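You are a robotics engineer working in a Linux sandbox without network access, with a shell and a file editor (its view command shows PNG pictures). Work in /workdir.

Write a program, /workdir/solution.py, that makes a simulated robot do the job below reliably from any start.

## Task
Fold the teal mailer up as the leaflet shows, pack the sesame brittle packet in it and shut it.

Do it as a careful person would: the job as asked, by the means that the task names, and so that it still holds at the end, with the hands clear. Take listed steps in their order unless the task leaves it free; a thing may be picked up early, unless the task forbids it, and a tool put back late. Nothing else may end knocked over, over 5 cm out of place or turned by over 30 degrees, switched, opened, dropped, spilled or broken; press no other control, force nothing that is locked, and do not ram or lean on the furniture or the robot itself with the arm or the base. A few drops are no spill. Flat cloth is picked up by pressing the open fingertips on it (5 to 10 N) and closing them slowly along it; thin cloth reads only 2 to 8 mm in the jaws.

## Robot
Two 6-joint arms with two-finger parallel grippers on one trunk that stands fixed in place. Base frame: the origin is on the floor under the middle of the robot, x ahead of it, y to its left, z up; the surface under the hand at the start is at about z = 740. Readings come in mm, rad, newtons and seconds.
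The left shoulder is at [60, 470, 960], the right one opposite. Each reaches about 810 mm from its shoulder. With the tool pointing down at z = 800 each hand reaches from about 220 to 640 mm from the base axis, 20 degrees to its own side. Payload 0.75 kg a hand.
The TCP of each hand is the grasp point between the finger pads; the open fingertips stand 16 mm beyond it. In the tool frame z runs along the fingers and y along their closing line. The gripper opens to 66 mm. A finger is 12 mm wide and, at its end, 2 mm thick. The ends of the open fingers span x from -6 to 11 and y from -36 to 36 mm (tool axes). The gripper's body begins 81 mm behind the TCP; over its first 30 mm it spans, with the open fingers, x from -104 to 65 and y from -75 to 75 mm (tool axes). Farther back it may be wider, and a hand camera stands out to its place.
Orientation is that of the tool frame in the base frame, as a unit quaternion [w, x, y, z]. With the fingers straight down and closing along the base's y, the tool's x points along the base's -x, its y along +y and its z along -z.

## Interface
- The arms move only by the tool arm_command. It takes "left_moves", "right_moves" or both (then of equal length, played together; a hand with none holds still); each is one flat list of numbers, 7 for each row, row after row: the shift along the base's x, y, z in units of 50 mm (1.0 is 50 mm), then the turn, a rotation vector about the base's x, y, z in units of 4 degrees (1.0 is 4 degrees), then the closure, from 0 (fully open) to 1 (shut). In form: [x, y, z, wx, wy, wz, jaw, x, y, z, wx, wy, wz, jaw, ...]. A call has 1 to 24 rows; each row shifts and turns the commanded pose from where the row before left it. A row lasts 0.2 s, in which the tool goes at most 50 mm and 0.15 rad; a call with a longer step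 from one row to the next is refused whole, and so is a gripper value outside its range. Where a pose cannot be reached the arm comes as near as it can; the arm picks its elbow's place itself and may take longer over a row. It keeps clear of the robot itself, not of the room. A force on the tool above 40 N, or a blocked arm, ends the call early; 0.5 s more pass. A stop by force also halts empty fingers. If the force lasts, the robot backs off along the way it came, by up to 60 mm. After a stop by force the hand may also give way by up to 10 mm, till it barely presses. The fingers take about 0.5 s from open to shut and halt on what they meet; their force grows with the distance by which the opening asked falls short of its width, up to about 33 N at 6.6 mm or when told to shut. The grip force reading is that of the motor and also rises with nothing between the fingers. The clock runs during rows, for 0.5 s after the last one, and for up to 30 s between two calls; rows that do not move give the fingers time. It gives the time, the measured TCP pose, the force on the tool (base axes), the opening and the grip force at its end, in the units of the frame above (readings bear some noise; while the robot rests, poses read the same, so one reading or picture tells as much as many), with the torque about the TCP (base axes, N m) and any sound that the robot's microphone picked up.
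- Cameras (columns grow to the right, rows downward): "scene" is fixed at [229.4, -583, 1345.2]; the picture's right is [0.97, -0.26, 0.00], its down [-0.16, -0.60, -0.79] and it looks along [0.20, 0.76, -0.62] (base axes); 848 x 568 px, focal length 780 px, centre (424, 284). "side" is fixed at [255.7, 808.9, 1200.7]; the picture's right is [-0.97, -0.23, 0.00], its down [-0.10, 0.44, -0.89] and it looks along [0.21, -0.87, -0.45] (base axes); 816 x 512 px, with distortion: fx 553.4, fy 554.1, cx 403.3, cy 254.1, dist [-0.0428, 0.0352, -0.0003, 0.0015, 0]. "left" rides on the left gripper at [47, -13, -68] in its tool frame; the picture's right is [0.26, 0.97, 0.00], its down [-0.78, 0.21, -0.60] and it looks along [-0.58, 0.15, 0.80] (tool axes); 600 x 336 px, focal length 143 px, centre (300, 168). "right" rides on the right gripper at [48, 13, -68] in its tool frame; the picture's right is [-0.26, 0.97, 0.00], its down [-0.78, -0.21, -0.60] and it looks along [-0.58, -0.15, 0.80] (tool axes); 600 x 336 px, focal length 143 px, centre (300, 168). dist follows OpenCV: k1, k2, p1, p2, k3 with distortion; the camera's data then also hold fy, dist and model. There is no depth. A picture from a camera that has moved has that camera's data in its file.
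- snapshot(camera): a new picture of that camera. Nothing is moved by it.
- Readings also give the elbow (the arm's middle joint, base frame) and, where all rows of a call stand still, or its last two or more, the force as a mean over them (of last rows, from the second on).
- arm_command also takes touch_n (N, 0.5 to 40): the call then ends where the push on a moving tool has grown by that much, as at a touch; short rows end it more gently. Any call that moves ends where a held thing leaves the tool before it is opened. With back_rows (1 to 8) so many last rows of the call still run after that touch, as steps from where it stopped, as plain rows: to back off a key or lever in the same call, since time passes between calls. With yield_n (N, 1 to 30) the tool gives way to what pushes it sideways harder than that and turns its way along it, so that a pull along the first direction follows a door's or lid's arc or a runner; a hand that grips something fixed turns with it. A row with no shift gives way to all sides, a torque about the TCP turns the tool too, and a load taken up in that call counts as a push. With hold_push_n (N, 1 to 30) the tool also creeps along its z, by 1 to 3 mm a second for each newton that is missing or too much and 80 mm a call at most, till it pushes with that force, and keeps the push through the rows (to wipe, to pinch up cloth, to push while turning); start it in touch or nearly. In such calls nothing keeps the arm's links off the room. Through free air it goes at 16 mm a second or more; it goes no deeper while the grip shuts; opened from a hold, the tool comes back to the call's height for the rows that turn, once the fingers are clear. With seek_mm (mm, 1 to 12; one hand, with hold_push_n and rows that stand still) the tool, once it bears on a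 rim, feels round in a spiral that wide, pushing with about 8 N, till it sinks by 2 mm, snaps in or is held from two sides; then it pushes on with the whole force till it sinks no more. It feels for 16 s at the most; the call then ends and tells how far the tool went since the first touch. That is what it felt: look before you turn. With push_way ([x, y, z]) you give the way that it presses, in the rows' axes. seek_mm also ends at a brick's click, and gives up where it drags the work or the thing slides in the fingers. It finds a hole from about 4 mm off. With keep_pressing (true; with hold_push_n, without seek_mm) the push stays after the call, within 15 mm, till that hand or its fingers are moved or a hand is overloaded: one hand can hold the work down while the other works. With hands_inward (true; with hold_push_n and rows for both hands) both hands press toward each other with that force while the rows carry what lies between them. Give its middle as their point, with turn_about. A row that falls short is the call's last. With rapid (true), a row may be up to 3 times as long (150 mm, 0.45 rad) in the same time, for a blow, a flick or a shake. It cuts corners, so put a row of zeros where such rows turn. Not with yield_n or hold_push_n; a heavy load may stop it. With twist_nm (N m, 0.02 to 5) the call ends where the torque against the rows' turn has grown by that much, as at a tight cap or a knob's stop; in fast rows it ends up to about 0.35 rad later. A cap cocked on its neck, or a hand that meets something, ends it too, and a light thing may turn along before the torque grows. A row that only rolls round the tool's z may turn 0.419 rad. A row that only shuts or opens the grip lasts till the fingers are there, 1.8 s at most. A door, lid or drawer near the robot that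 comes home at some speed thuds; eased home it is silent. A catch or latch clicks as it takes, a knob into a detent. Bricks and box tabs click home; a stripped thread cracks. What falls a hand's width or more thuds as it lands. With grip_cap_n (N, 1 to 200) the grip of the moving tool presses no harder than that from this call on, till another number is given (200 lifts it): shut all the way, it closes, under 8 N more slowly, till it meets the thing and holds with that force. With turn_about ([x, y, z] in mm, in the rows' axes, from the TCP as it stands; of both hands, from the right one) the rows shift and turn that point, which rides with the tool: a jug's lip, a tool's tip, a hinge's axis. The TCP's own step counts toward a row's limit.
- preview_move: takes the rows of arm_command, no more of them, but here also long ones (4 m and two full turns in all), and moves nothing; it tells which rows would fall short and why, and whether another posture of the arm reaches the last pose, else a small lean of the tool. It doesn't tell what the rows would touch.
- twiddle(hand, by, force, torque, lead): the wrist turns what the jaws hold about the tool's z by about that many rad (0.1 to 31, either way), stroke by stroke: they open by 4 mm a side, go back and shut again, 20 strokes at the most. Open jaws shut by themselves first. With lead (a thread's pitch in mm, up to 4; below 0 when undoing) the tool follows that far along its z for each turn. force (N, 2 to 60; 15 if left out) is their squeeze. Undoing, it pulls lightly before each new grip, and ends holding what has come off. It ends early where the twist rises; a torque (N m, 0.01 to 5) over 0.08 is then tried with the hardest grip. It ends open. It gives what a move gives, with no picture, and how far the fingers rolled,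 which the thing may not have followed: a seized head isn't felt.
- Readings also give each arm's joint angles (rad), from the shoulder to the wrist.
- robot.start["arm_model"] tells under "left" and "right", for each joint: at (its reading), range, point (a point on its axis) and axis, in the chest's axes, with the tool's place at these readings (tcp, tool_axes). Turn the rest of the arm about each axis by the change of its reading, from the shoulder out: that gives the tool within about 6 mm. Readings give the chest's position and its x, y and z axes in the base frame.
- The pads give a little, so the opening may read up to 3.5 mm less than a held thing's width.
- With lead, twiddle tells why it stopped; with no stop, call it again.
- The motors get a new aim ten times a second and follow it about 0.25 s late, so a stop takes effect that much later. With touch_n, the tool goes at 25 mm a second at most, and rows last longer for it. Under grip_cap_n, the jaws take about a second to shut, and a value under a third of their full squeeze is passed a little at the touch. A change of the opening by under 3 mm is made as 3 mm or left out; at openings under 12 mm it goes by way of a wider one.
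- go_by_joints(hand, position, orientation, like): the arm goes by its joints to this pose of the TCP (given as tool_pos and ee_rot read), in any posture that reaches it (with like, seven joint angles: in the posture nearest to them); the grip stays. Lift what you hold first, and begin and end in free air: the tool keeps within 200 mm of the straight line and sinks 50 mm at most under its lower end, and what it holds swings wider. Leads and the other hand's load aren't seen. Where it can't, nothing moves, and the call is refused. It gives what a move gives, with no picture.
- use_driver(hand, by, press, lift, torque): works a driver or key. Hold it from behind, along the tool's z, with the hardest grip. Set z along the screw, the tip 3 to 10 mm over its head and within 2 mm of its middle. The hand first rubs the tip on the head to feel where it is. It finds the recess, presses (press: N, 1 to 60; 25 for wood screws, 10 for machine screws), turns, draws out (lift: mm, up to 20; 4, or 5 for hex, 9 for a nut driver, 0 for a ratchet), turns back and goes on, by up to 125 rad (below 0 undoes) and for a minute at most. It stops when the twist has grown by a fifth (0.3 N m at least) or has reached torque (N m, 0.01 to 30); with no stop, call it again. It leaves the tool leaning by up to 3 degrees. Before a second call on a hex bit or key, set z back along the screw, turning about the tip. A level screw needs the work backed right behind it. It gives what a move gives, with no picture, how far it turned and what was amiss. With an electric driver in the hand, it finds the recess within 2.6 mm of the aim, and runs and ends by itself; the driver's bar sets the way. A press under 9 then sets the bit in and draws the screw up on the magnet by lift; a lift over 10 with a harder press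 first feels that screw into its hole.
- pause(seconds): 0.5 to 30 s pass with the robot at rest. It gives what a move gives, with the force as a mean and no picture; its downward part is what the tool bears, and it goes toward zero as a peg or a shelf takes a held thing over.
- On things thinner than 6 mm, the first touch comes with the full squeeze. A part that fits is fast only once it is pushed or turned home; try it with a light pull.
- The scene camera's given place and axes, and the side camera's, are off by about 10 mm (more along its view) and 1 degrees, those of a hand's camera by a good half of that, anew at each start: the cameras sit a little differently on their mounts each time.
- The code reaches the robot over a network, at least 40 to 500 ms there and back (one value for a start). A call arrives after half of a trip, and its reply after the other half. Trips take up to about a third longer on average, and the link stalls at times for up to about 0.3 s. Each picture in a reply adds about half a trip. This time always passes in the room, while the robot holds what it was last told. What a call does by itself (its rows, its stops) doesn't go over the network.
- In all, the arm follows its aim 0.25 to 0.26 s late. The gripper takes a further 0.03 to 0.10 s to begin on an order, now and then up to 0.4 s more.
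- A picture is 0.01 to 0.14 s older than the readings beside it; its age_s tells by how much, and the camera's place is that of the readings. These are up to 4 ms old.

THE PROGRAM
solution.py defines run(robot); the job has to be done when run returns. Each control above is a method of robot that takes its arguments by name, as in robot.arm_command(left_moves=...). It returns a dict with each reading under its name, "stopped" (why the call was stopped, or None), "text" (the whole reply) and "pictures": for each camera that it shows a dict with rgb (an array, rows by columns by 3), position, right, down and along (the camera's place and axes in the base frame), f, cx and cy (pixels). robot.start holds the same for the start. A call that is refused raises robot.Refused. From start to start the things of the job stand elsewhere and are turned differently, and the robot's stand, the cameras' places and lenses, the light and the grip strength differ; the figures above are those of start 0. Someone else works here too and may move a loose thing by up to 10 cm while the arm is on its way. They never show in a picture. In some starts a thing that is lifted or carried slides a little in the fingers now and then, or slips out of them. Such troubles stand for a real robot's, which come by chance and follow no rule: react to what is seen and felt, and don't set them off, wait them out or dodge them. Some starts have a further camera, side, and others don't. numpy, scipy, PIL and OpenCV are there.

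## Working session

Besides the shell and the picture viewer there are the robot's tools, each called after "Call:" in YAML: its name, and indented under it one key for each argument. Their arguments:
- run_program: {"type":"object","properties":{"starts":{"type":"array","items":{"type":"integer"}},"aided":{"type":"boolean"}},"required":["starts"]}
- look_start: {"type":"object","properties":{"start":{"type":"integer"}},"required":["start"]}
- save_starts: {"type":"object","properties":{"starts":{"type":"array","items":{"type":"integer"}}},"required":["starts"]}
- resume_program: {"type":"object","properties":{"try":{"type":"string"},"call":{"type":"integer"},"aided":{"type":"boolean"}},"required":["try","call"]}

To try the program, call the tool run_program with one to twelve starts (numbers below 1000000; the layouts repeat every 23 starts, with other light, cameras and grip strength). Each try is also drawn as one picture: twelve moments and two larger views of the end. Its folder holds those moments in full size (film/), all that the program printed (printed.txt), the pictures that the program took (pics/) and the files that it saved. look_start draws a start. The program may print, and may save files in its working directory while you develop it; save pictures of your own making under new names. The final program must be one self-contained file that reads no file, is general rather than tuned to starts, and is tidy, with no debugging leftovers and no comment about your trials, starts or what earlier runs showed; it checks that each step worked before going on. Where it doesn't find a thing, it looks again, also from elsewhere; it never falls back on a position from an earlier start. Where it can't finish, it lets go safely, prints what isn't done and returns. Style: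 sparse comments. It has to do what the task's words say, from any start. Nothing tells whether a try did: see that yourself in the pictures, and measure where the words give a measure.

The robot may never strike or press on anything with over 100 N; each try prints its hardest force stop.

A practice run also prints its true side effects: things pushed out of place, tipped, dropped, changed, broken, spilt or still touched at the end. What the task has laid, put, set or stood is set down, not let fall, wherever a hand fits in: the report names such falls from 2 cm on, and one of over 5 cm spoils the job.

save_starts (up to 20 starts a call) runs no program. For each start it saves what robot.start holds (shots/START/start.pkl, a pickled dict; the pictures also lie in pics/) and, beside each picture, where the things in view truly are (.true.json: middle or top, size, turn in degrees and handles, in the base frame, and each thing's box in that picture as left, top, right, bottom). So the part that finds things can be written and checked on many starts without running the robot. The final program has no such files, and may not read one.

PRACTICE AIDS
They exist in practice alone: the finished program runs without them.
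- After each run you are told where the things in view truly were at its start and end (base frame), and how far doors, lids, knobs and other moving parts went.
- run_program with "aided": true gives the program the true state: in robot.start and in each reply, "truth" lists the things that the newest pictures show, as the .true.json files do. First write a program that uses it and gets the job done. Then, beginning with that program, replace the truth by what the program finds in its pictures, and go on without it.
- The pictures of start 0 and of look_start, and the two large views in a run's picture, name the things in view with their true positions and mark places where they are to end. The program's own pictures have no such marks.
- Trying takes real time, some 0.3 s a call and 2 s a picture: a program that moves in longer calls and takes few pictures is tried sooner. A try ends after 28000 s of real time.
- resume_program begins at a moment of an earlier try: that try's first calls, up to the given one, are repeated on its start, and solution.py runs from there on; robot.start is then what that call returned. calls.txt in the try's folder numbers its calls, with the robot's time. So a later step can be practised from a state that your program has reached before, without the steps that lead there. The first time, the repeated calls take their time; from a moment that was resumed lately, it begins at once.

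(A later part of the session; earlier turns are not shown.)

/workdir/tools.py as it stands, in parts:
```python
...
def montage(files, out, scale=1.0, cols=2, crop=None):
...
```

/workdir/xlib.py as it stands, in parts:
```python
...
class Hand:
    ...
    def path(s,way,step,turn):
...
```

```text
truly, parts that move: teal mailer left back ear turns from 90 (shut) to 0 (open) degrees: 0 at the start, -73.4 to 155.4 on the way, 89.5 at the end; teal mailer left wall top turns from 90 (shut) to 0 (open) degrees: 0 at the start, -0.1 to 99.4 on the way, 82.1 at the end; teal mailer left lid wing turns from 90 (shut) to 0 (open) degrees: 0 at the start, 0 to 158.8 on the way, 91.8 at the end; teal mailer left inner wall turns from 90 (shut) to 0 (open) degrees: 0 at the start, -0.1 to 109.6 on the way, 97 at the end; teal mailer left outer wall turns from 90 (shut) to 0 (open) degrees: -0 at the start, -0 to 90.5 on the way, 89.5 at the end; teal mailer back wall turns from 90 (shut) to 0 (open) degrees: -0 at the start, -0.3 to 160.8 on the way, 91 at the end; teal mailer lid turns from 90 (shut) to 0 (open) degrees: -0 at the start, -72.4 to 91.5 on the way, 91.5 at the end; teal mailer left front ear turns from 90 (shut) to 0 (open) degrees: -0 at the start, -9.6 to 155.3 on the way, 89.5 at the end

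start 920008: the program ran to its end; ended at 854 s after 498 calls; force stops 0; side effects: none; picture: runs/074_start920008/film.png
truly, at the start (base frame, mm): teal mailer middle [406.0, 178.0, 741.0], turned -14.0 degrees; sesame brittle packet middle [336.0, -45.0, 753.0], turned 126.0 degrees; teal mailer inside top [407.0, 182.0, 743.0], turned -14.0 degrees; teal mailer left front ear middle [284.0, 127.0, 741.0], turned to -0.0 degrees (shut 90.0, open 0.0); teal mailer front wall middle [386.0, 100.0, 741.0], turned to 0.0 degrees (shut 90.0, open 0.0); teal mailer left back ear middle [323.0, 280.0, 741.0], turned to 0.0 degrees (shut 90.0, open 0.0); teal mailer left outer wall middle [297.0, 205.0, 741.0], turned to -0.0 degrees (shut 90.0, open 0.0); teal mailer right front ear middle [489.0, 75.0, 741.0], turned to -0.0 degrees (shut 90.0, open 0.0); teal mailer left wall top middle [268.0, 213.0, 741.0], turned to 0.0 degrees (shut 90.0, open 0.0); teal mailer back wall middle [426.0, 256.0, 741.0], turned to -0.0 degrees (shut 90.0, open 0.0); teal mailer left inner wall middle [239.0, 220.0, 741.0], turned to 0.0 degrees (shut 90.0, open 0.0); teal mailer left lid wing middle [354.0, 356.0, 741.0], turned to 0.0 degrees (shut 90.0, open 0.0); teal mailer lid middle [445.0, 332.0, 741.0], turned to -0.0 degrees (shut 90.0, open 0.0); filter lever middle [286.0, -260.0, 749.0], turned -120.0 degrees; carbon cartridge middle [395.0, -265.0, 776.0], turned 90.0 degrees; teal mailer right outer wall middle [515.0, 150.0, 741.0], turned to -0.0 degrees (shut 90.0, open 0.0)
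truly, at the end (base frame, mm): teal mailer middle [367.0, -29.0, 741.0], turned -14.0 degrees; teal mailer inside top [368.0, -25.0, 743.0], turned -14.0 degrees; carbon cartridge middle [395.0, -265.0, 776.0], turned 90.0 degrees; filter lever middle [286.0, -260.0, 749.0], turned -120.0 degrees; teal mailer front wall middle [354.0, -82.0, 768.0], turned to 89.4 degrees (shut 90.0, open 0.0); teal mailer tuck flap middle [354.0, -79.0, 767.0], turned to 88.0 degrees (shut 90.0, open 0.0); rubber seal middle [325.0, -350.0, 746.0], turned 90.0 degrees; pleated sleeve middle [505.0, -300.0, 782.0], turned 90.0 degrees; teal mailer lid middle [367.0, -29.0, 792.0], turned to 91.5 degrees (shut 90.0, open 0.0); teal mailer right wall top middle [447.0, -49.0, 795.0], turned to 82.3 degrees (shut 90.0, open 0.0); teal mailer left wall top middle [286.0, -9.0, 795.0], turned to 81.9 degrees (shut 90.0, open 0.0); teal mailer left front ear middle [279.0, -39.0, 767.0], turned to 89.5 degrees (shut 90.0, open 0.0); teal mailer right inner wall middle [443.0, -48.0, 769.0], turned to 96.9 degrees (shut 90.0, open 0.0); teal mailer right outer wall middle [450.0, -50.0, 768.0], turned to 89.5 degrees (shut 90.0, open 0.0); teal mailer left lid wing middle [295.0, -11.0, 773.0], turned to 90.4 degrees (shut 90.0, open 0.0); teal mailer left inner wall middle [290.0, -10.0, 769.0], turned to 97.2 degrees (shut 90.0, open 0.0)
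truly, parts that move: teal mailer left front ear turns from 90 (shut) to 0 (open) degrees: -0 at the start, -9.3 to 158.4 on the way, 89.5 at the end; teal mailer front wall turns from 90 (shut) to 0 (open) degrees: 0 at the start, 0 to 139.1 on the way, 89.4 at the end; teal mailer left back ear turns from 90 (shut) to 0 (open) degrees: 0 at the start, -59.3 to 153 on the way, 89.5 at the end; teal mailer left outer wall turns from 90 (shut) to 0 (open) degrees: -0 at the start, -1.7 to 90.5 on the way, 89.5 at the end; teal mailer right front ear turns from 90 (shut) to 0 (open) degrees: -0 at the start, -9.3 to 152.9 on the way, 89.5 at the end; teal mailer left wall top turns from 90 (shut) to 0 (open) degrees: 0 at the start, -1 to 98.7 on the way, 81.9 at the end; teal mailer back wall turns from 90 (shut) to 0 (open) degrees: -0 at the start, -0.9 to 156.5 on the way, 91 at the end; teal mailer left inner wall turns from 90 (shut) to 0 (open) degrees: 0 at the start, -0.1 to 109.4 on the way, 97.2 at the end
```

```bash
cd /workdir && wc -c runs/074*/printed.txt | tail -13 | awk '{printf $1" "}'; cat > tmp/ck.py <<'E'
import sys,glob,cv2; sys.path.insert(0,'/workdir'); from tools import montage
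ims=[]
for d in sorted(glob.glob(f'/workdir/runs/{sys.argv[1]}*')):
    F=sorted(glob.glob(d+'/pics/*.png')); S=[i for i,f in enumerate(F) if 'scene' in f]
    a=cv2.resize(cv2.imread(F[S[-3]-1])[:260,110:490],(266,182)); R=[f for f in F if 'right' in f]; b=cv2.resize(cv2.imread(F[S[-1]]),(272,182))
    cv2.putText(a,d.split('start')[1],(3,14),0,0.5,(0,255,255),1); ims.append(cv2.hconcat([a,b]))
montage(ims,'/workdir/tmp/a.png',0.85,3)
E
python3 tmp/ck.py 074
```

```text
0 0 0 0 0 0 0 0 0 0 0 0 0 
```

View /workdir/tmp/a.png

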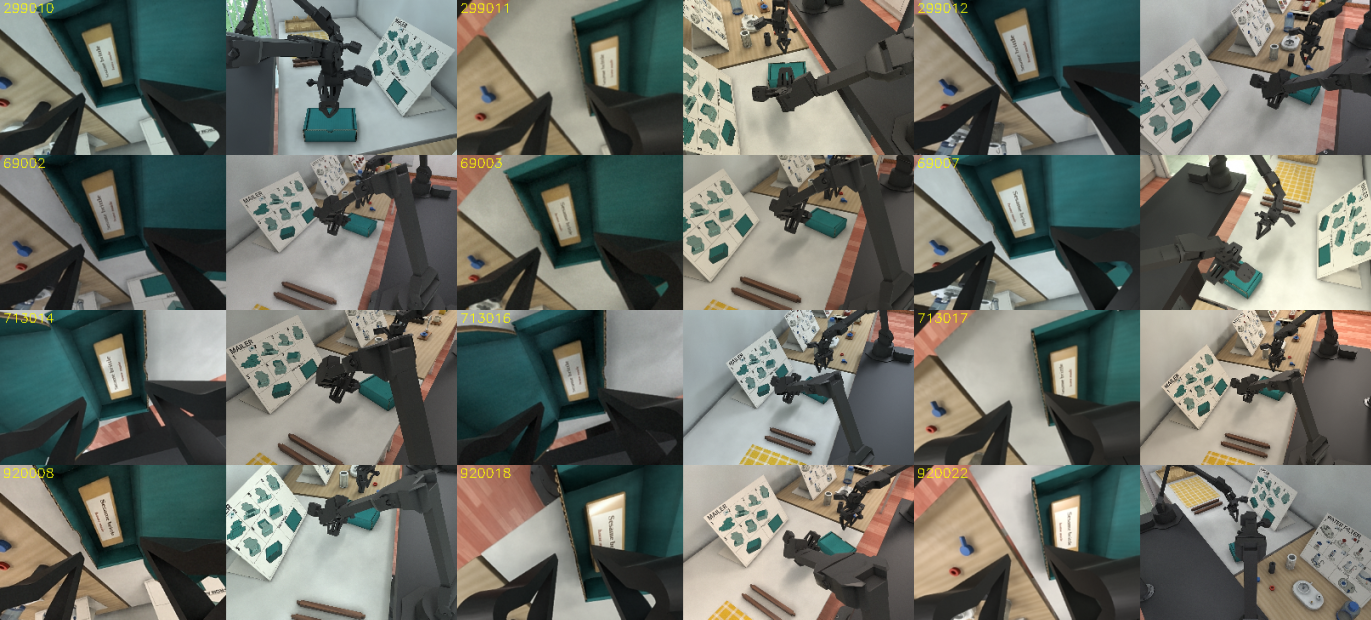

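```bash
cd /workdir && cmp solution.py tmp/final_v2.py && grep -nE "#|open\(|truth|pickle|print" solution.py
```

```text
1083:            # The inner wall already hangs over, so the outer finger has to stand the outer wall up first.
1643:        print("Not done:", "; ".join(undone))
```

Call:
run_program:
  starts: [161000,161001,161004,391005,391006,391009,529013,529015,529019,851020,851021]

```text
start 161000: the program ran to its end; ended at 806 s after 494 calls; force stops 0; side effects: none; picture: runs/075_start161000/film.png
truly, at the start (base frame, mm): teal mailer middle [397.0, 117.0, 741.0], turned -4.0 degrees; sesame brittle packet middle [501.0, -177.0, 753.0], turned 75.0 degrees; teal mailer inside top [397.0, 121.0, 743.0], turned -4.0 degrees; teal mailer back wall middle [403.0, 198.0, 741.0], turned to -0.0 degrees (shut 90.0, open 0.0); teal mailer left back ear middle [297.0, 204.0, 741.0], turned to 0.0 degrees (shut 90.0, open 0.0); teal mailer lid middle [409.0, 276.0, 741.0], turned to -0.0 degrees (shut 90.0, open 0.0); teal mailer left outer wall middle [285.0, 126.0, 741.0], turned to -0.0 degrees (shut 90.0, open 0.0); teal mailer left lid wing middle [316.0, 284.0, 741.0], turned to 0.0 degrees (shut 90.0, open 0.0); teal mailer left wall top middle [255.0, 128.0, 741.0], turned to -0.0 degrees (shut 90.0, open 0.0); teal mailer right back ear middle [509.0, 188.0, 741.0], turned to 0.0 degrees (shut 90.0, open 0.0); teal mailer right lid wing middle [502.0, 270.0, 741.0], turned to 0.0 degrees (shut 90.0, open 0.0); teal mailer front wall middle [391.0, 37.0, 741.0], turned to 0.0 degrees (shut 90.0, open 0.0); teal mailer right outer wall middle [509.0, 109.0, 741.0], turned to -0.0 degrees (shut 90.0, open 0.0);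 teal mailer left inner wall middle [226.0, 130.0, 741.0], turned to -0.0 degrees (shut 90.0, open 0.0); teal mailer tuck flap middle [415.0, 351.0, 741.0], turned to -0.0 degrees (shut 90.0, open 0.0); teal mailer left front ear middle [285.0, 46.0, 741.0], turned to -0.0 degrees (shut 90.0, open 0.0)
truly, at the end (base frame, mm): teal mailer middle [363.0, -36.0, 741.0], turned -19.0 degrees; teal mailer inside top [364.0, -33.0, 743.0], turned -19.0 degrees; filter lever middle [336.0, -310.0, 749.0], turned -120.0 degrees; carbon cartridge middle [445.0, -315.0, 776.0], turned 90.0 degrees; teal mailer front wall middle [345.0, -88.0, 768.0], turned to 89.4 degrees (shut 90.0, open 0.0); teal mailer tuck flap middle [346.0, -85.0, 767.0], turned to 88.0 degrees (shut 90.0, open 0.0); teal mailer lid middle [363.0, -36.0, 792.0], turned to 91.5 degrees (shut 90.0, open 0.0); teal mailer right wall top middle [441.0, -63.0, 795.0], turned to 81.7 degrees (shut 90.0, open 0.0); rubber seal middle [375.0, -400.0, 746.0], turned 90.0 degrees; teal mailer left wall top middle [284.0, -10.0, 795.0], turned to 81.6 degrees (shut 90.0, open 0.0); teal mailer left front ear middle [275.0, -39.0, 767.0], turned to 89.5 degrees (shut 90.0, open 0.0); teal mailer right inner wall middle [438.0, -62.0, 769.0], turned to 97.4 degrees (shut 90.0, open 0.0); teal mailer right outer wall middle [444.0, -64.0, 768.0], turned to 89.5 degrees (shut 90.0, open 0.0); holder bar middle [435.0, 421.0, 750.0], turned -180.0 degrees; teal mailer left lid wing middle [293.0, -12.0, 773.0], turned to 91.3 degrees (shut 90.0, open 0.0); teal mailer left inner wall middle [288.0, -11.0, 769.0], turned to 97.5 degrees (shut 90.0, open 0.0)
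truly, parts that move: teal mailer back wall turns from 90 (shut) to 0 (open) degrees: -0 at the start, -0.6 to 153.6 on the way, 91 at the end; teal mailer left back ear turns from 90 (shut) to 0 (open) degrees: 0 at the start, -49.3 to 154.9 on the way, 89.5 at the end; teal mailer lid turns from 90 (shut) to 0 (open) degrees: -0 at the start, -75 to 91.5 on the way, 91.5 at the end; teal mailer left outer wall turns from 90 (shut) to 0 (open) degrees: -0 at the start, -0 to 90.5 on the way, 89.5 at the end; teal mailer left lid wing turns from 90 (shut) to 0 (open) degrees: 0 at the start, 0 to 158.1 on the way, 91.3 at the end; teal mailer left wall top turns from 90 (shut) to 0 (open) degrees: -0 at the start, -0.1 to 97.6 on the way, 81.6 at the end; teal mailer right back ear turns from 90 (shut) to 0 (open) degrees: 0 at the start, -49.3 to 153.2 on the way, 89.5 at the end; teal mailer right lid wing turns from 90 (shut) to 0 (open) degrees: 0 at the start, 0 to 159 on the way, 92 at the end

start 161001: the program ran to its end; ended at 812 s after 503 calls; force stops 0; side effects: none; picture: runs/075_start161001/film.png
truly, at the start (base frame, mm): teal mailer middle [298.0, 219.0, 741.0], turned -79.0 degrees; sesame brittle packet middle [437.0, -50.0, 753.0], turned 79.0 degrees; teal mailer inside top [302.0, 220.0, 743.0], turned -79.0 degrees; teal mailer right inner wall middle [331.0, 50.0, 741.0], turned to 0.0 degrees (shut 90.0, open 0.0); teal mailer right wall top middle [326.0, 79.0, 741.0], turned to 0.0 degrees (shut 90.0, open 0.0); teal mailer right front ear middle [241.0, 100.0, 741.0], turned to -0.0 degrees (shut 90.0, open 0.0); teal mailer right outer wall middle [320.0, 108.0, 741.0], turned to -0.0 degrees (shut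 90.0, open 0.0); holder bar middle [385.0, 471.0, 750.0], turned -180.0 degrees; holder bar middle [385.0, 523.0, 750.0], turned -180.0 degrees; teal mailer right back ear middle [396.0, 130.0, 741.0], turned to 0.0 degrees (shut 90.0, open 0.0); teal mailer left back ear middle [355.0, 338.0, 741.0], turned to 0.0 degrees (shut 90.0, open 0.0); teal mailer left lid wing middle [438.0, 342.0, 741.0], turned to 0.0 degrees (shut 90.0, open 0.0); teal mailer left inner wall middle [265.0, 387.0, 741.0], turned to 0.0 degrees (shut 90.0, open 0.0); teal mailer left wall top middle [271.0, 359.0, 741.0], turned to 0.0 degrees (shut 90.0, open 0.0); teal mailer left outer wall middle [276.0, 329.0, 741.0], turned to -0.0 degrees (shut 90.0, open 0.0); filter lever middle [286.0, -260.0, 749.0], turned -120.0 degrees
truly, at the end (base frame, mm): teal mailer middle [373.0, -39.0, 741.0], turned -13.0 degrees; teal mailer inside top [374.0, -35.0, 743.0], turned -13.0 degrees; carbon cartridge middle [395.0, -265.0, 776.0], turned 90.0 degrees; filter lever middle [286.0, -260.0, 749.0], turned -120.0 degrees; teal mailer front wall middle [361.0, -92.0, 768.0], turned to 89.4 degrees (shut 90.0, open 0.0); teal mailer tuck flap middle [361.0, -89.0, 767.0], turned to 88.0 degrees (shut 90.0, open 0.0); rubber seal middle [325.0, -350.0, 746.0], turned 90.0 degrees; pleated sleeve middle [505.0, -300.0, 782.0], turned 90.0 degrees; teal mailer lid middle [373.0, -38.0, 792.0], turned to 91.5 degrees (shut 90.0, open 0.0); teal mailer right wall top middle [454.0, -58.0, 795.0], turned to 81.6 degrees (shut 90.0, open 0.0); teal mailer left wall top middle [293.0, -20.0, 795.0], turned to 80.7 degrees (shut 90.0, open 0.0); teal mailer right inner wall middle [450.0, -57.0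, 769.0], turned to 97.6 degrees (shut 90.0, open 0.0); teal mailer left lid wing middle [301.0, -22.0, 773.0], turned to 90.8 degrees (shut 90.0, open 0.0); teal mailer right outer wall middle [457.0, -59.0, 768.0], turned to 89.5 degrees (shut 90.0, open 0.0); teal mailer left inner wall middle [296.0, -21.0, 770.0], turned to 98.4 degrees (shut 90.0, open 0.0); teal mailer left outer wall middle [289.0, -19.0, 768.0], turned to 89.5 degrees (shut 90.0, open 0.0)
truly, parts that move: teal mailer right inner wall turns from 90 (shut) to 0 (open) degrees: 0 at the start, 0 to 107.4 on the way, 97.6 at the end; teal mailer right wall top turns from 90 (shut) to 0 (open) degrees: 0 at the start, -0.1 to 99.4 on the way, 81.6 at the end; teal mailer right front ear turns from 90 (shut) to 0 (open) degrees: -0 at the start, -8.3 to 154.3 on the way, 89.5 at the end; teal mailer right outer wall turns from 90 (shut) to 0 (open) degrees: -0 at the start, -0.2 to 90.5 on the way, 89.5 at the end; teal mailer right back ear turns from 90 (shut) to 0 (open) degrees: 0 at the start, -38.5 to 147.9 on the way, 89.5 at the end; teal mailer left back ear turns from 90 (shut) to 0 (open) degrees: 0 at the start, -38.5 to 155.2 on the way, 89.5 at the end; teal mailer left lid wing turns from 90 (shut) to 0 (open) degrees: 0 at the start, -0.1 to 157.2 on the way, 90.8 at the end; teal mailer left inner wall turns from 90 (shut) to 0 (open) degrees: 0 at the start, 0 to 110.8 on the way, 98.4 at the end

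start 161004: the program ran to its end; ended at 950 s after 497 calls; force stops 0; side effects: none; picture: runs/075_start161004/film.png
truly, at the start (base frame, mm): teal mailer middle [374.0, 102.0, 741.0], turned -125.0 degrees; sesame brittle packet middle [358.0, -127.0, 753.0], turned 17.0 degrees; teal mailer inside top [378.0, 100.0, 743.0], turned -125.0 degrees; teal mailer right back ear middle [379.0, -30.0, 741.0], turned to 0.0 degrees (shut 90.0, open 0.0); teal mailer right inner wall middle [277.0, -39.0, 741.0], turned to 0.0 degrees (shut 90.0, open 0.0); teal mailer right wall top middle [293.0, -15.0, 741.0], turned to 0.0 degrees (shut 90.0, open 0.0); teal mailer right outer wall middle [310.0, 10.0, 741.0], turned to -0.0 degrees (shut 90.0, open 0.0); teal mailer right lid wing middle [453.0, -66.0, 741.0], turned to 0.0 degrees (shut 90.0, open 0.0); teal mailer left front ear middle [369.0, 234.0, 741.0], turned to -0.0 degrees (shut 90.0, open 0.0); teal mailer back wall middle [441.0, 56.0, 741.0], turned to -0.0 degrees (shut 90.0, open 0.0); teal mailer right front ear middle [249.0, 60.0, 741.0], turned to -0.0 degrees (shut 90.0, open 0.0); teal mailer front wall middle [308.0, 148.0, 741.0], turned to 0.0 degrees (shut 90.0, open 0.0); teal mailer left outer wall middle [438.0, 195.0, 741.0], turned to -0.0 degrees (shut 90.0, open 0.0); teal mailer lid middle [506.0, 12.0, 741.0], turned to -0.0 degrees (shut 90.0, open 0.0); teal mailer left wall top middle [455.0, 219.0, 741.0], turned to 0.0 degrees (shut 90.0, open 0.0); teal mailer left inner wall middle [472.0, 244.0, 741.0], turned to 0.0 degrees (shut 90.0, open 0.0)
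truly, at the end (base frame, mm): teal mailer middle [378.0, -17.0, 741.0], turned -15.0 degrees; teal mailer inside top [379.0, -14.0, 743.0], turned -15.0 degrees; carbon cartridge middle [445.0, -315.0, 776.0], turned 90.0 degrees; filter lever middle [336.0, -309.0, 749.0], turned -120.0 degrees; teal mailer front wall middle [364.0, -70.0, 768.0], turned to 89.4 degrees (shut 90.0, open 0.0); teal mailer tuck flap middle [365.0, -67.0, 767.0], turned to 88.0 degrees (shut 90.0, open 0.0); teal mailer lid middle [379.0, -17.0, 792.0], turned to 91.5 degrees (shut 90.0, open 0.0); teal mailer right wall top middle [458.0, -39.0, 795.0], turned to 81.5 degrees (shut 90.0, open 0.0); holder bar middle [435.0, 421.0, 750.0], turned -180.0 degrees; teal mailer left wall top middle [299.0, 4.0, 795.0], turned to 81.3 degrees (shut 90.0, open 0.0); rubber seal middle [375.0, -400.0, 746.0], turned 90.0 degrees; teal mailer right lid wing middle [450.0, -36.0, 773.0], turned to 91.4 degrees (shut 90.0, open 0.0); teal mailer right inner wall middle [455.0, -38.0, 769.0], turned to 97.6 degrees (shut 90.0, open 0.0); teal mailer right outer wall middle [461.0, -40.0, 768.0], turned to 89.5 degrees (shut 90.0, open 0.0); teal mailer left lid wing middle [307.0, 2.0, 773.0], turned to 92.5 degrees (shut 90.0, open 0.0); teal mailer left inner wall middle [302.0, 3.0, 770.0], turned to 97.8 degrees (shut 90.0, open 0.0)
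truly, parts that move: teal mailer right back ear turns from 90 (shut) to 0 (open) degrees: 0 at the start, -60.3 to 149.9 on the way, 89.5 at the end; teal mailer right inner wall turns from 90 (shut) to 0 (open) degrees: 0 at the start, 0 to 108 on the way, 97.6 at the end; teal mailer right wall top turns from 90 (shut) to 0 (open) degrees: 0 at the start, -0.2 to 99.2 on the way, 81.5 at the end; teal mailer right outer wall turns from 90 (shut) to 0 (open) degrees: -0 at the start, -0.2 to 90.5 on the way, 89.5 at the end; teal mailer right lid wing turns from 90 (shut) to 0 (open) degrees: 0 at the start, 0 to 161.6 on the way, 91.4 at the end; teal mailer left front ear turns from 90 (shut) to 0 (open) degrees: -0 at the start, -10.2 to 151.6 on the way, 89.5 at the end; teal mailer back wall turns from 90 (shut) to 0 (open) degrees: -0 at the start, -0.6 to 156.8 on the way, 91 at the end; teal mailer right front ear turns from 90 (shut) to 0 (open) degrees: -0 at the start, -10.2 to 158.3 on the way, 89.5 at the end

start 391005: the program ran to its end; ended at 842 s after 536 calls; force stops 0; side effects: none; picture: runs/075_start391005/film.png
truly, at the start (base frame, mm): teal mailer middle [327.0, 259.0, 741.0], turned -131.0 degrees; sesame brittle packet middle [347.0, -37.0, 753.0], turned 8.0 degrees; teal mailer inside top [330.0, 257.0, 743.0], turned -131.0 degrees; holder bar middle [385.0, 521.0, 750.0], turned -180.0 degrees; teal mailer left front ear middle [335.0, 391.0, 741.0], turned to -0.0 degrees (shut 90.0, open 0.0); teal mailer left inner wall middle [438.0, 390.0, 741.0], turned to 0.0 degrees (shut 90.0, open 0.0); teal mailer left wall top middle [419.0, 367.0, 741.0], turned to 0.0 degrees (shut 90.0, open 0.0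); teal mailer right back ear middle [318.0, 127.0, 741.0], turned to 0.0 degrees (shut 90.0, open 0.0); teal mailer left outer wall middle [400.0, 345.0, 741.0], turned to -0.0 degrees (shut 90.0, open 0.0); teal mailer right lid wing middle [388.0, 84.0, 741.0], turned to 0.0 degrees (shut 90.0, open 0.0); holder bar middle [385.0, 573.0, 750.0], turned -180.0 degrees; teal mailer right inner wall middle [215.0, 129.0, 741.0], turned to 0.0 degrees (shut 90.0, open 0.0); teal mailer right wall top middle [234.0, 151.0, 741.0], turned to 0.0 degrees (shut 90.0, open 0.0); teal mailer right outer wall middle [254.0, 174.0, 741.0], turned to -0.0 degrees (shut 90.0, open 0.0); teal mailer front wall middle [266.0, 311.0, 741.0], turned to 0.0 degrees (shut 90.0, open 0.0); teal mailer left back ear middle [456.0, 288.0, 741.0], turned to 0.0 degrees (shut 90.0, open 0.0)
truly, at the end (base frame, mm): teal mailer middle [372.0, -5.0, 741.0], turned -16.0 degrees; teal mailer inside top [373.0, -2.0, 743.0], turned -16.0 degrees; carbon cartridge middle [395.0, -215.0, 776.0], turned 90.0 degrees; filter lever middle [286.0, -210.0, 749.0], turned -120.0 degrees; rubber seal middle [325.0, -300.0, 746.0], turned 90.0 degrees; pleated sleeve middle [505.0, -250.0, 782.0], turned 90.0 degrees; teal mailer front wall middle [358.0, -58.0, 768.0], turned to 89.4 degrees (shut 90.0, open 0.0); teal mailer tuck flap middle [358.0, -55.0, 767.0], turned to 88.0 degrees (shut 90.0, open 0.0); teal mailer lid middle [372.0, -5.0, 792.0], turned to 91.5 degrees (shut 90.0, open 0.0); teal mailer right wall top middle [452.0, -28.0, 795.0], turned to 84.1 degrees (shut 90.0, open 0.0); teal mailer left wall top middle [292.0, 17.0, 795.0], turned to 80.9 degrees (shut 90.0, open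 0.0); teal mailer right lid wing middle [443.0, -25.0, 773.0], turned to 92.0 degrees (shut 90.0, open 0.0); teal mailer right inner wall middle [448.0, -27.0, 769.0], turned to 95.1 degrees (shut 90.0, open 0.0); teal mailer back wall middle [386.0, 46.0, 768.0], turned to 91.0 degrees (shut 90.0, open 0.0); teal mailer right outer wall middle [455.0, -28.0, 768.0], turned to 89.5 degrees (shut 90.0, open 0.0); teal mailer left lid wing middle [301.0, 15.0, 773.0], turned to 91.7 degrees (shut 90.0, open 0.0)
truly, parts that move: teal mailer left front ear turns from 90 (shut) to 0 (open) degrees: -0 at the start, -5.7 to 153.7 on the way, 89.5 at the end; teal mailer left inner wall turns from 90 (shut) to 0 (open) degrees: 0 at the start, 0 to 109.8 on the way, 98.3 at the end; teal mailer left wall top turns from 90 (shut) to 0 (open) degrees: 0 at the start, -0.3 to 92.1 on the way, 80.9 at the end; teal mailer right back ear turns from 90 (shut) to 0 (open) degrees: 0 at the start, -40 to 151 on the way, 89.5 at the end; teal mailer left outer wall turns from 90 (shut) to 0 (open) degrees: -0 at the start, -0.2 to 90.5 on the way, 89.5 at the end; teal mailer right lid wing turns from 90 (shut) to 0 (open) degrees: 0 at the start, 0 to 160.2 on the way, 92 at the end; teal mailer right inner wall turns from 90 (shut) to 0 (open) degrees: 0 at the start, 0 to 107.2 on the way, 95.1 at the end; teal mailer right wall top turns from 90 (shut) to 0 (open) degrees: 0 at the start, -0.1 to 99.3 on the way, 84.1 at the end

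start 391006: the program ran to its end; ended at 881 s after 510 calls; force stops 0; side effects: none; picture: runs/075_start391006/film.png
truly, at the start (base frame, mm): teal mailer middle [319.0, 191.0, 741.0], turned -83.0 degrees; sesame brittle packet middle [436.0, -4.0, 753.0], turned -103.0 degrees; teal mailer inside top [323.0, 192.0, 743.0], turned -83.0 degrees; teal mailer left inner wall middle [297.0, 362.0, 741.0], turned to 0.0 degrees (shut 90.0, open 0.0); teal mailer left wall top middle [301.0, 332.0, 741.0], turned to 0.0 degrees (shut 90.0, open 0.0); teal mailer left outer wall middle [304.0, 303.0, 741.0], turned to -0.0 degrees (shut 90.0, open 0.0); teal mailer left back ear middle [384.0, 306.0, 741.0], turned to 0.0 degrees (shut 90.0, open 0.0); holder bar middle [385.0, 521.0, 750.0], turned -180.0 degrees; teal mailer left front ear middle [227.0, 286.0, 741.0], turned to -0.0 degrees (shut 90.0, open 0.0); teal mailer left lid wing middle [466.0, 305.0, 741.0], turned to 0.0 degrees (shut 90.0, open 0.0); holder bar middle [385.0, 573.0, 750.0], turned -180.0 degrees; teal mailer right inner wall middle [341.0, 21.0, 741.0], turned to 0.0 degrees (shut 90.0, open 0.0); teal mailer back wall middle [399.0, 202.0, 741.0], turned to -0.0 degrees (shut 90.0, open 0.0); teal mailer right wall top middle [337.0, 50.0, 741.0], turned to 0.0 degrees (shut 90.0, open 0.0); teal mailer right front ear middle [254.0, 76.0, 741.0], turned to -0.0 degrees (shut 90.0, open 0.0); teal mailer right outer wall middle [333.0, 80.0, 741.0], turned to -0.0 degrees (shut 90.0, open 0.0)
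truly, at the end (base frame, mm): teal mailer middle [367.0, 3.0, 741.0], turned -14.0 degrees; teal mailer inside top [368.0, 6.0, 743.0], turned -14.0 degrees; carbon cartridge middle [395.0, -215.0, 776.0], turned 90.0 degrees; filter lever middle [286.0, -210.0, 749.0], turned -120.0 degrees; rubber seal middle [325.0, -300.0, 746.0], turned 90.0 degrees; pleated sleeve middle [505.0, -250.0, 782.0], turned 90.0 degrees; teal mailer front wall middle [353.0, -50.0, 768.0], turned to 89.4 degrees (shut 90.0, open 0.0); teal mailer tuck flap middle [354.0, -47.0, 767.0], turned to 88.0 degrees (shut 90.0, open 0.0); teal mailer lid middle [367.0, 3.0, 792.0], turned to 91.5 degrees (shut 90.0, open 0.0); teal mailer back wall middle [380.0, 54.0, 768.0], turned to 91.0 degrees (shut 90.0, open 0.0); teal mailer right wall top middle [447.0, -18.0, 795.0], turned to 81.5 degrees (shut 90.0, open 0.0); teal mailer left wall top middle [287.0, 23.0, 795.0], turned to 82.2 degrees (shut 90.0, open 0.0); teal mailer right inner wall middle [443.0, -17.0, 770.0], turned to 97.7 degrees (shut 90.0, open 0.0); teal mailer left lid wing middle [296.0, 21.0, 773.0], turned to 93.2 degrees (shut 90.0, open 0.0); teal mailer right outer wall middle [450.0, -19.0, 768.0], turned to 89.5 degrees (shut 90.0, open 0.0); teal mailer left inner wall middle [291.0, 22.0, 769.0], turned to 96.9 degrees (shut 90.0, open 0.0)
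truly, parts that move: teal mailer left inner wall turns from 90 (shut) to 0 (open) degrees: 0 at the start, 0 to 109.3 on the way, 96.9 at the end; teal mailer left wall top turns from 90 (shut) to 0 (open) degrees: 0 at the start, 0 to 99.3 on the way, 82.2 at the end; teal mailer left outer wall turns from 90 (shut) to 0 (open) degrees: -0 at the start, -0 to 90.5 on the way, 89.5 at the end; teal mailer left back ear turns from 90 (shut) to 0 (open) degrees: 0 at the start, -68.8 to 152.5 on the way, 89.5 at the end; teal mailer left front ear turns from 90 (shut) to 0 (open) degrees: -0 at the start, -11.8 to 158.6 on the way, 89.5 at the end; teal mailer left lid wing turns from 90 (shut) to 0 (open) degrees: 0 at the start, 0 to 161.3 on the way, 93.2 at the end; teal mailer right inner wall turns from 90 (shut) to 0 (open) degrees: 0 at the start, -0.1 to 109.1 on the way, 97.7 at the end; teal mailer back wall turns from 90 (shut) to 0 (open) degrees: -0 at the start, -0.5 to 159.3 on the way, 91 at the end

start 391009: the program ran to its end; ended at 831 s after 506 calls; force stops 0; side effects: none; picture: runs/075_start391009/film.png
truly, at the start (base frame, mm): teal mailer middle [422.0, 189.0, 741.0], turned -93.0 degrees; sesame brittle packet middle [542.0, 5.0, 753.0], turned 164.0 degrees; teal mailer inside top [426.0, 189.0, 743.0], turned -93.0 degrees; teal mailer left front ear middle [349.0, 299.0, 742.0], turned to -0.0 degrees (shut 90.0, open 0.0); teal mailer left wall top middle [430.0, 331.0, 742.0], turned to -0.0 degrees (shut 90.0, open 0.0); teal mailer left inner wall middle [432.0, 360.0, 742.0], turned to -0.0 degrees (shut 90.0, open 0.0); teal mailer left outer wall middle [429.0, 301.0, 742.0], turned to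 -0.0 degrees (shut 90.0, open 0.0); teal mailer right inner wall middle [413.0, 18.0, 741.0], turned to -0.0 degrees (shut 90.0, open 0.0); holder bar middle [435.0, 471.0, 750.0], turned -180.0 degrees; teal mailer right wall top middle [414.0, 47.0, 741.0], turned to -0.0 degrees (shut 90.0, open 0.0); teal mailer front wall middle [342.0, 193.0, 742.0], turned to 0.0 degrees (shut 90.0, open 0.0); teal mailer right front ear middle [337.0, 88.0, 741.0], turned to -0.0 degrees (shut 90.0, open 0.0); teal mailer right outer wall middle [416.0, 77.0, 741.0], turned to -0.0 degrees (shut 90.0, open 0.0); teal mailer left back ear middle [507.0, 290.0, 741.0], turned to 0.0 degrees (shut 90.0, open 0.0); holder bar middle [435.0, 523.0, 750.0], turned -180.0 degrees; teal mailer right back ear middle [495.0, 79.0, 741.0], turned to 0.0 degrees (shut 90.0, open 0.0)
truly, at the end (base frame, mm): teal mailer middle [376.0, -26.0, 741.0], turned -16.0 degrees; teal mailer inside top [377.0, -22.0, 743.0], turned -16.0 degrees; filter lever middle [336.0, -259.0, 749.0], turned -120.0 degrees; carbon cartridge middle [445.0, -265.0, 776.0], turned 90.0 degrees; teal mailer front wall middle [360.0, -78.0, 768.0], turned to 89.4 degrees (shut 90.0, open 0.0); teal mailer tuck flap middle [361.0, -75.0, 767.0], turned to 88.0 degrees (shut 90.0, open 0.0); rubber seal middle [375.0, -350.0, 746.0], turned 90.0 degrees; teal mailer lid middle [376.0, -25.0, 792.0], turned to 91.5 degrees (shut 90.0, open 0.0); teal mailer right wall top middle [455.0, -49.0, 795.0], turned to 82.4 degrees (shut 90.0, open 0.0); teal mailer left wall top middle [296.0, -2.0, 795.0], turned to 80.9 degrees (shut 90.0, open 0.0); teal mailer right lid wing middle [447.0, -46.0, 773.0], turned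 to 92.0 degrees (shut 90.0, open 0.0); teal mailer right inner wall middle [451.0, -48.0, 769.0], turned to 96.7 degrees (shut 90.0, open 0.0); pleated sleeve middle [555.0, -300.0, 782.0], turned 90.0 degrees; teal mailer right outer wall middle [458.0, -50.0, 768.0], turned to 89.5 degrees (shut 90.0, open 0.0); teal mailer left lid wing middle [305.0, -4.0, 773.0], turned to 91.6 degrees (shut 90.0, open 0.0); teal mailer left inner wall middle [300.0, -3.0, 770.0], turned to 98.3 degrees (shut 90.0, open 0.0)
truly, parts that move: teal mailer left front ear turns from 90 (shut) to 0 (open) degrees: -0 at the start, -9.1 to 153.3 on the way, 89.5 at the end; teal mailer left wall top turns from 90 (shut) to 0 (open) degrees: -0 at the start, -0 to 97.6 on the way, 80.9 at the end; teal mailer left inner wall turns from 90 (shut) to 0 (open) degrees: -0 at the start, -0 to 110.6 on the way, 98.3 at the end; teal mailer left outer wall turns from 90 (shut) to 0 (open) degrees: -0 at the start, -0.1 to 90.5 on the way, 89.5 at the end; teal mailer right inner wall turns from 90 (shut) to 0 (open) degrees: -0 at the start, -0 to 107.3 on the way, 96.7 at the end; teal mailer right wall top turns from 90 (shut) to 0 (open) degrees: -0 at the start, -0.1 to 99.2 on the way, 82.4 at the end; teal mailer front wall turns from 90 (shut) to 0 (open) degrees: 0 at the start, 0 to 139.1 on the way, 89.4 at the end; teal mailer right front ear turns from 90 (shut) to 0 (open) degrees: -0 at the start, -9.1 to 155.7 on the way, 89.5 at the end

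start 529013: the program ran to its end; ended at 950 s after 497 calls; force stops 0; side effects: none; picture: runs/075_start529013/film.png
truly, at the start (base frame, mm): teal mailer middle [361.0, 10.0, 741.0], turned -118.0 degrees; sesame brittle packet middle [349.0, -232.0, 753.0], turned -161.0 degrees; teal mailer inside top [364.0, 8.0, 743.0], turned -118.0 degrees; teal mailer left wall top middle [427.0, 136.0, 741.0], turned to 0.0 degrees (shut 90.0, open 0.0); teal mailer left outer wall middle [413.0, 109.0, 741.0], turned to -0.0 degrees (shut 90.0, open 0.0); teal mailer left inner wall middle [441.0, 161.0, 741.0], turned to 0.0 degrees (shut 90.0, open 0.0); teal mailer left front ear middle [340.0, 140.0, 741.0], turned to -0.0 degrees (shut 90.0, open 0.0); teal mailer left back ear middle [480.0, 66.0, 741.0], turned to 0.0 degrees (shut 90.0, open 0.0); teal mailer front wall middle [290.0, 47.0, 741.0], turned to 0.0 degrees (shut 90.0, open 0.0); holder bar middle [385.0, 321.0, 750.0], turned -180.0 degrees; teal mailer right back ear middle [381.0, -121.0, 741.0], turned to 0.0 degrees (shut 90.0, open 0.0); teal mailer right inner wall middle [281.0, -142.0, 741.0], turned to 0.0 degrees (shut 90.0, open 0.0); teal mailer right wall top middle [294.0, -116.0, 741.0], turned to 0.0 degrees (shut 90.0, open 0.0); teal mailer back wall middle [432.0, -28.0, 741.0], turned to -0.0 degrees (shut 90.0, open 0.0); teal mailer right lid wing middle [459.0, -148.0, 741.0], turned to 0.0 degrees (shut 90.0, open 0.0); teal mailer right outer wall middle [308.0, -90.0, 741.0], turned to -0.0 degrees (shut 90.0, open 0.0)
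truly, at the end (base frame, mm): teal mailer middle [374.0, -27.0, 741.0], turned -15.0 degrees; teal mailer inside top [375.0, -23.0, 743.0], turned -15.0 degrees; holder bar middle [385.0, 321.0, 750.0], turned -180.0 degrees; holder bar middle [385.0, 373.0, 750.0], turned -180.0 degrees; teal mailer front wall middle [359.0, -79.0, 768.0], turned to 89.4 degrees (shut 90.0, open 0.0); teal mailer tuck flap middle [360.0, -76.0, 767.0], turned to 88.0 degrees (shut 90.0, open 0.0); carbon cartridge middle [395.0, -415.0, 776.0], turned 90.0 degrees; teal mailer lid middle [374.0, -26.0, 792.0], turned to 91.5 degrees (shut 90.0, open 0.0); teal mailer right wall top middle [453.0, -49.0, 795.0], turned to 81.8 degrees (shut 90.0, open 0.0); teal mailer left wall top middle [294.0, -5.0, 795.0], turned to 83.8 degrees (shut 90.0, open 0.0); filter lever middle [286.0, -410.0, 749.0], turned -120.0 degrees; teal mailer right lid wing middle [445.0, -46.0, 773.0], turned to 90.5 degrees (shut 90.0, open 0.0); teal mailer right inner wall middle [450.0, -48.0, 769.0], turned to 97.4 degrees (shut 90.0, open 0.0); teal mailer right outer wall middle [457.0, -50.0, 768.0], turned to 89.5 degrees (shut 90.0, open 0.0); teal mailer left lid wing middle [302.0, -7.0, 773.0], turned to 89.5 degrees (shut 90.0, open 0.0); teal mailer left inner wall middle [298.0, -6.0, 769.0], turned to 95.4 degrees (shut 90.0, open 0.0)
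truly, parts that move: teal mailer left wall top turns from 90 (shut) to 0 (open) degrees: 0 at the start, -0.3 to 99.2 on the way, 83.8 at the end; teal mailer left outer wall turns from 90 (shut) to 0 (open) degrees: -0 at the start, -0.1 to 90.5 on the way, 89.5 at the end; teal mailer left inner wall turns from 90 (shut) to 0 (open) degrees: 0 at the start, 0 to 100.1 on the way, 95.4 at the end; teal mailer left front ear turns from 90 (shut) to 0 (open) degrees: -0 at the start, -11.2 to 159.1 on the way, 89.5 at the end; teal mailer left back ear turns from 90 (shut) to 0 (open) degrees: 0 at the start, -73.7 to 150.6 on the way, 89.5 at the end; teal mailer front wall turns from 90 (shut) to 0 (open) degrees: 0 at the start, 0 to 140.1 on the way, 89.4 at the end; teal mailer right back ear turns from 90 (shut) to 0 (open) degrees: 0 at the start, -73.7 to 152.6 on the way, 89.5 at the end; teal mailer right inner wall turns from 90 (shut) to 0 (open) degrees: 0 at the start, 0 to 109.5 on the way, 97.4 at the end

start 529015: the program ran to its end; ended at 981 s after 503 calls; force stops 0; side effects: none; picture: runs/075_start529015/film.png
truly, at the start (base frame, mm): teal mailer middle [475.0, 142.0, 741.0], turned 4.0 degrees; sesame brittle packet middle [563.0, -51.0, 753.0], turned -132.0 degrees; teal mailer inside top [474.0, 146.0, 743.0], turned 4.0 degrees; cartridge stopper middle [425.0, -635.0, 771.0], turned 90.0 degrees; spout stand middle [425.0, -675.0, 753.0], turned -90.0 degrees; teal mailer left lid wing middle [369.0, 295.0, 741.0], turned to 0.0 degrees (shut 90.0, open 0.0); teal mailer lid middle [463.0, 301.0, 741.0], turned to -0.0 degrees (shut 90.0, open 0.0); teal mailer back wall middle [469.0, 222.0,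 741.0], turned to -0.0 degrees (shut 90.0, open 0.0); teal mailer left back ear middle [363.0, 213.0, 741.0], turned to 0.0 degrees (shut 90.0, open 0.0); teal mailer tuck flap middle [457.0, 376.0, 741.0], turned to -0.0 degrees (shut 90.0, open 0.0); water filter base middle [554.0, -490.0, 769.0], turned -90.0 degrees; teal mailer left outer wall middle [363.0, 133.0, 741.0], turned to -0.0 degrees (shut 90.0, open 0.0); teal mailer right lid wing middle [556.0, 309.0, 741.0], turned to 0.0 degrees (shut 90.0, open 0.0); teal mailer left wall top middle [333.0, 131.0, 741.0], turned to -0.0 degrees (shut 90.0, open 0.0); teal mailer right back ear middle [574.0, 229.0, 741.0], turned to 0.0 degrees (shut 90.0, open 0.0); divider middle [415.0, -929.0, 770.0], turned -180.0 degrees
truly, at the end (base frame, mm): teal mailer middle [369.0, -28.0, 741.0], turned -13.0 degrees; teal mailer inside top [370.0, -24.0, 743.0], turned -13.0 degrees; filter lever middle [386.0, -260.0, 749.0], turned -120.0 degrees; teal mailer front wall middle [357.0, -81.0, 768.0], turned to 89.4 degrees (shut 90.0, open 0.0); carbon cartridge middle [495.0, -265.0, 776.0], turned 90.0 degrees; teal mailer lid middle [369.0, -27.0, 792.0], turned to 91.5 degrees (shut 90.0, open 0.0); rubber seal middle [425.0, -350.0, 746.0], turned 90.0 degrees; teal mailer right wall top middle [450.0, -47.0, 795.0], turned to 82.6 degrees (shut 90.0, open 0.0); teal mailer left wall top middle [289.0, -9.0, 795.0], turned to 82.0 degrees (shut 90.0, open 0.0); teal mailer right inner wall middle [446.0, -46.0, 769.0], turned to 96.6 degrees (shut 90.0, open 0.0); teal mailer left lid wing middle [297.0, -11.0, 773.0], turned to 91.0 degrees (shut 90.0, open 0.0); teal mailer right outer wall middle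 [453.0, -47.0, 768.0], turned to 89.5 degrees (shut 90.0, open 0.0); teal mailer left inner wall middle [292.0, -10.0, 769.0], turned to 97.2 degrees (shut 90.0, open 0.0); teal mailer left outer wall middle [285.0, -9.0, 768.0], turned to 89.5 degrees (shut 90.0, open 0.0); teal mailer back wall middle [381.0, 24.0, 768.0], turned to 91.0 degrees (shut 90.0, open 0.0); pleated sleeve middle [605.0, -300.0, 782.0], turned 90.0 degrees
truly, parts that move: teal mailer left lid wing turns from 90 (shut) to 0 (open) degrees: 0 at the start, 0 to 156.7 on the way, 91 at the end; teal mailer lid turns from 90 (shut) to 0 (open) degrees: -0 at the start, -76.1 to 91.5 on the way, 91.5 at the end; teal mailer back wall turns from 90 (shut) to 0 (open) degrees: -0 at the start, -0.6 to 159.3 on the way, 91 at the end; teal mailer left back ear turns from 90 (shut) to 0 (open) degrees: 0 at the start, -68.6 to 152.2 on the way, 89.5 at the end; teal mailer tuck flap turns from 90 (shut) to 0 (open) degrees: -0 at the start, -4.2 to 119.2 on the way, 88 at the end; teal mailer left outer wall turns from 90 (shut) to 0 (open) degrees: -0 at the start, -0 to 90.6 on the way, 89.5 at the end; teal mailer right lid wing turns from 90 (shut) to 0 (open) degrees: 0 at the start, 0 to 159.5 on the way, 90.2 at the end; teal mailer left wall top turns from 90 (shut) to 0 (open) degrees: -0 at the start, -0 to 98.8 on the way, 82 at the end

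start 529019: the program ran to its end; ended at 777 s after 479 calls; force stops 0; side effects: none; picture: runs/075_start529019/film.png
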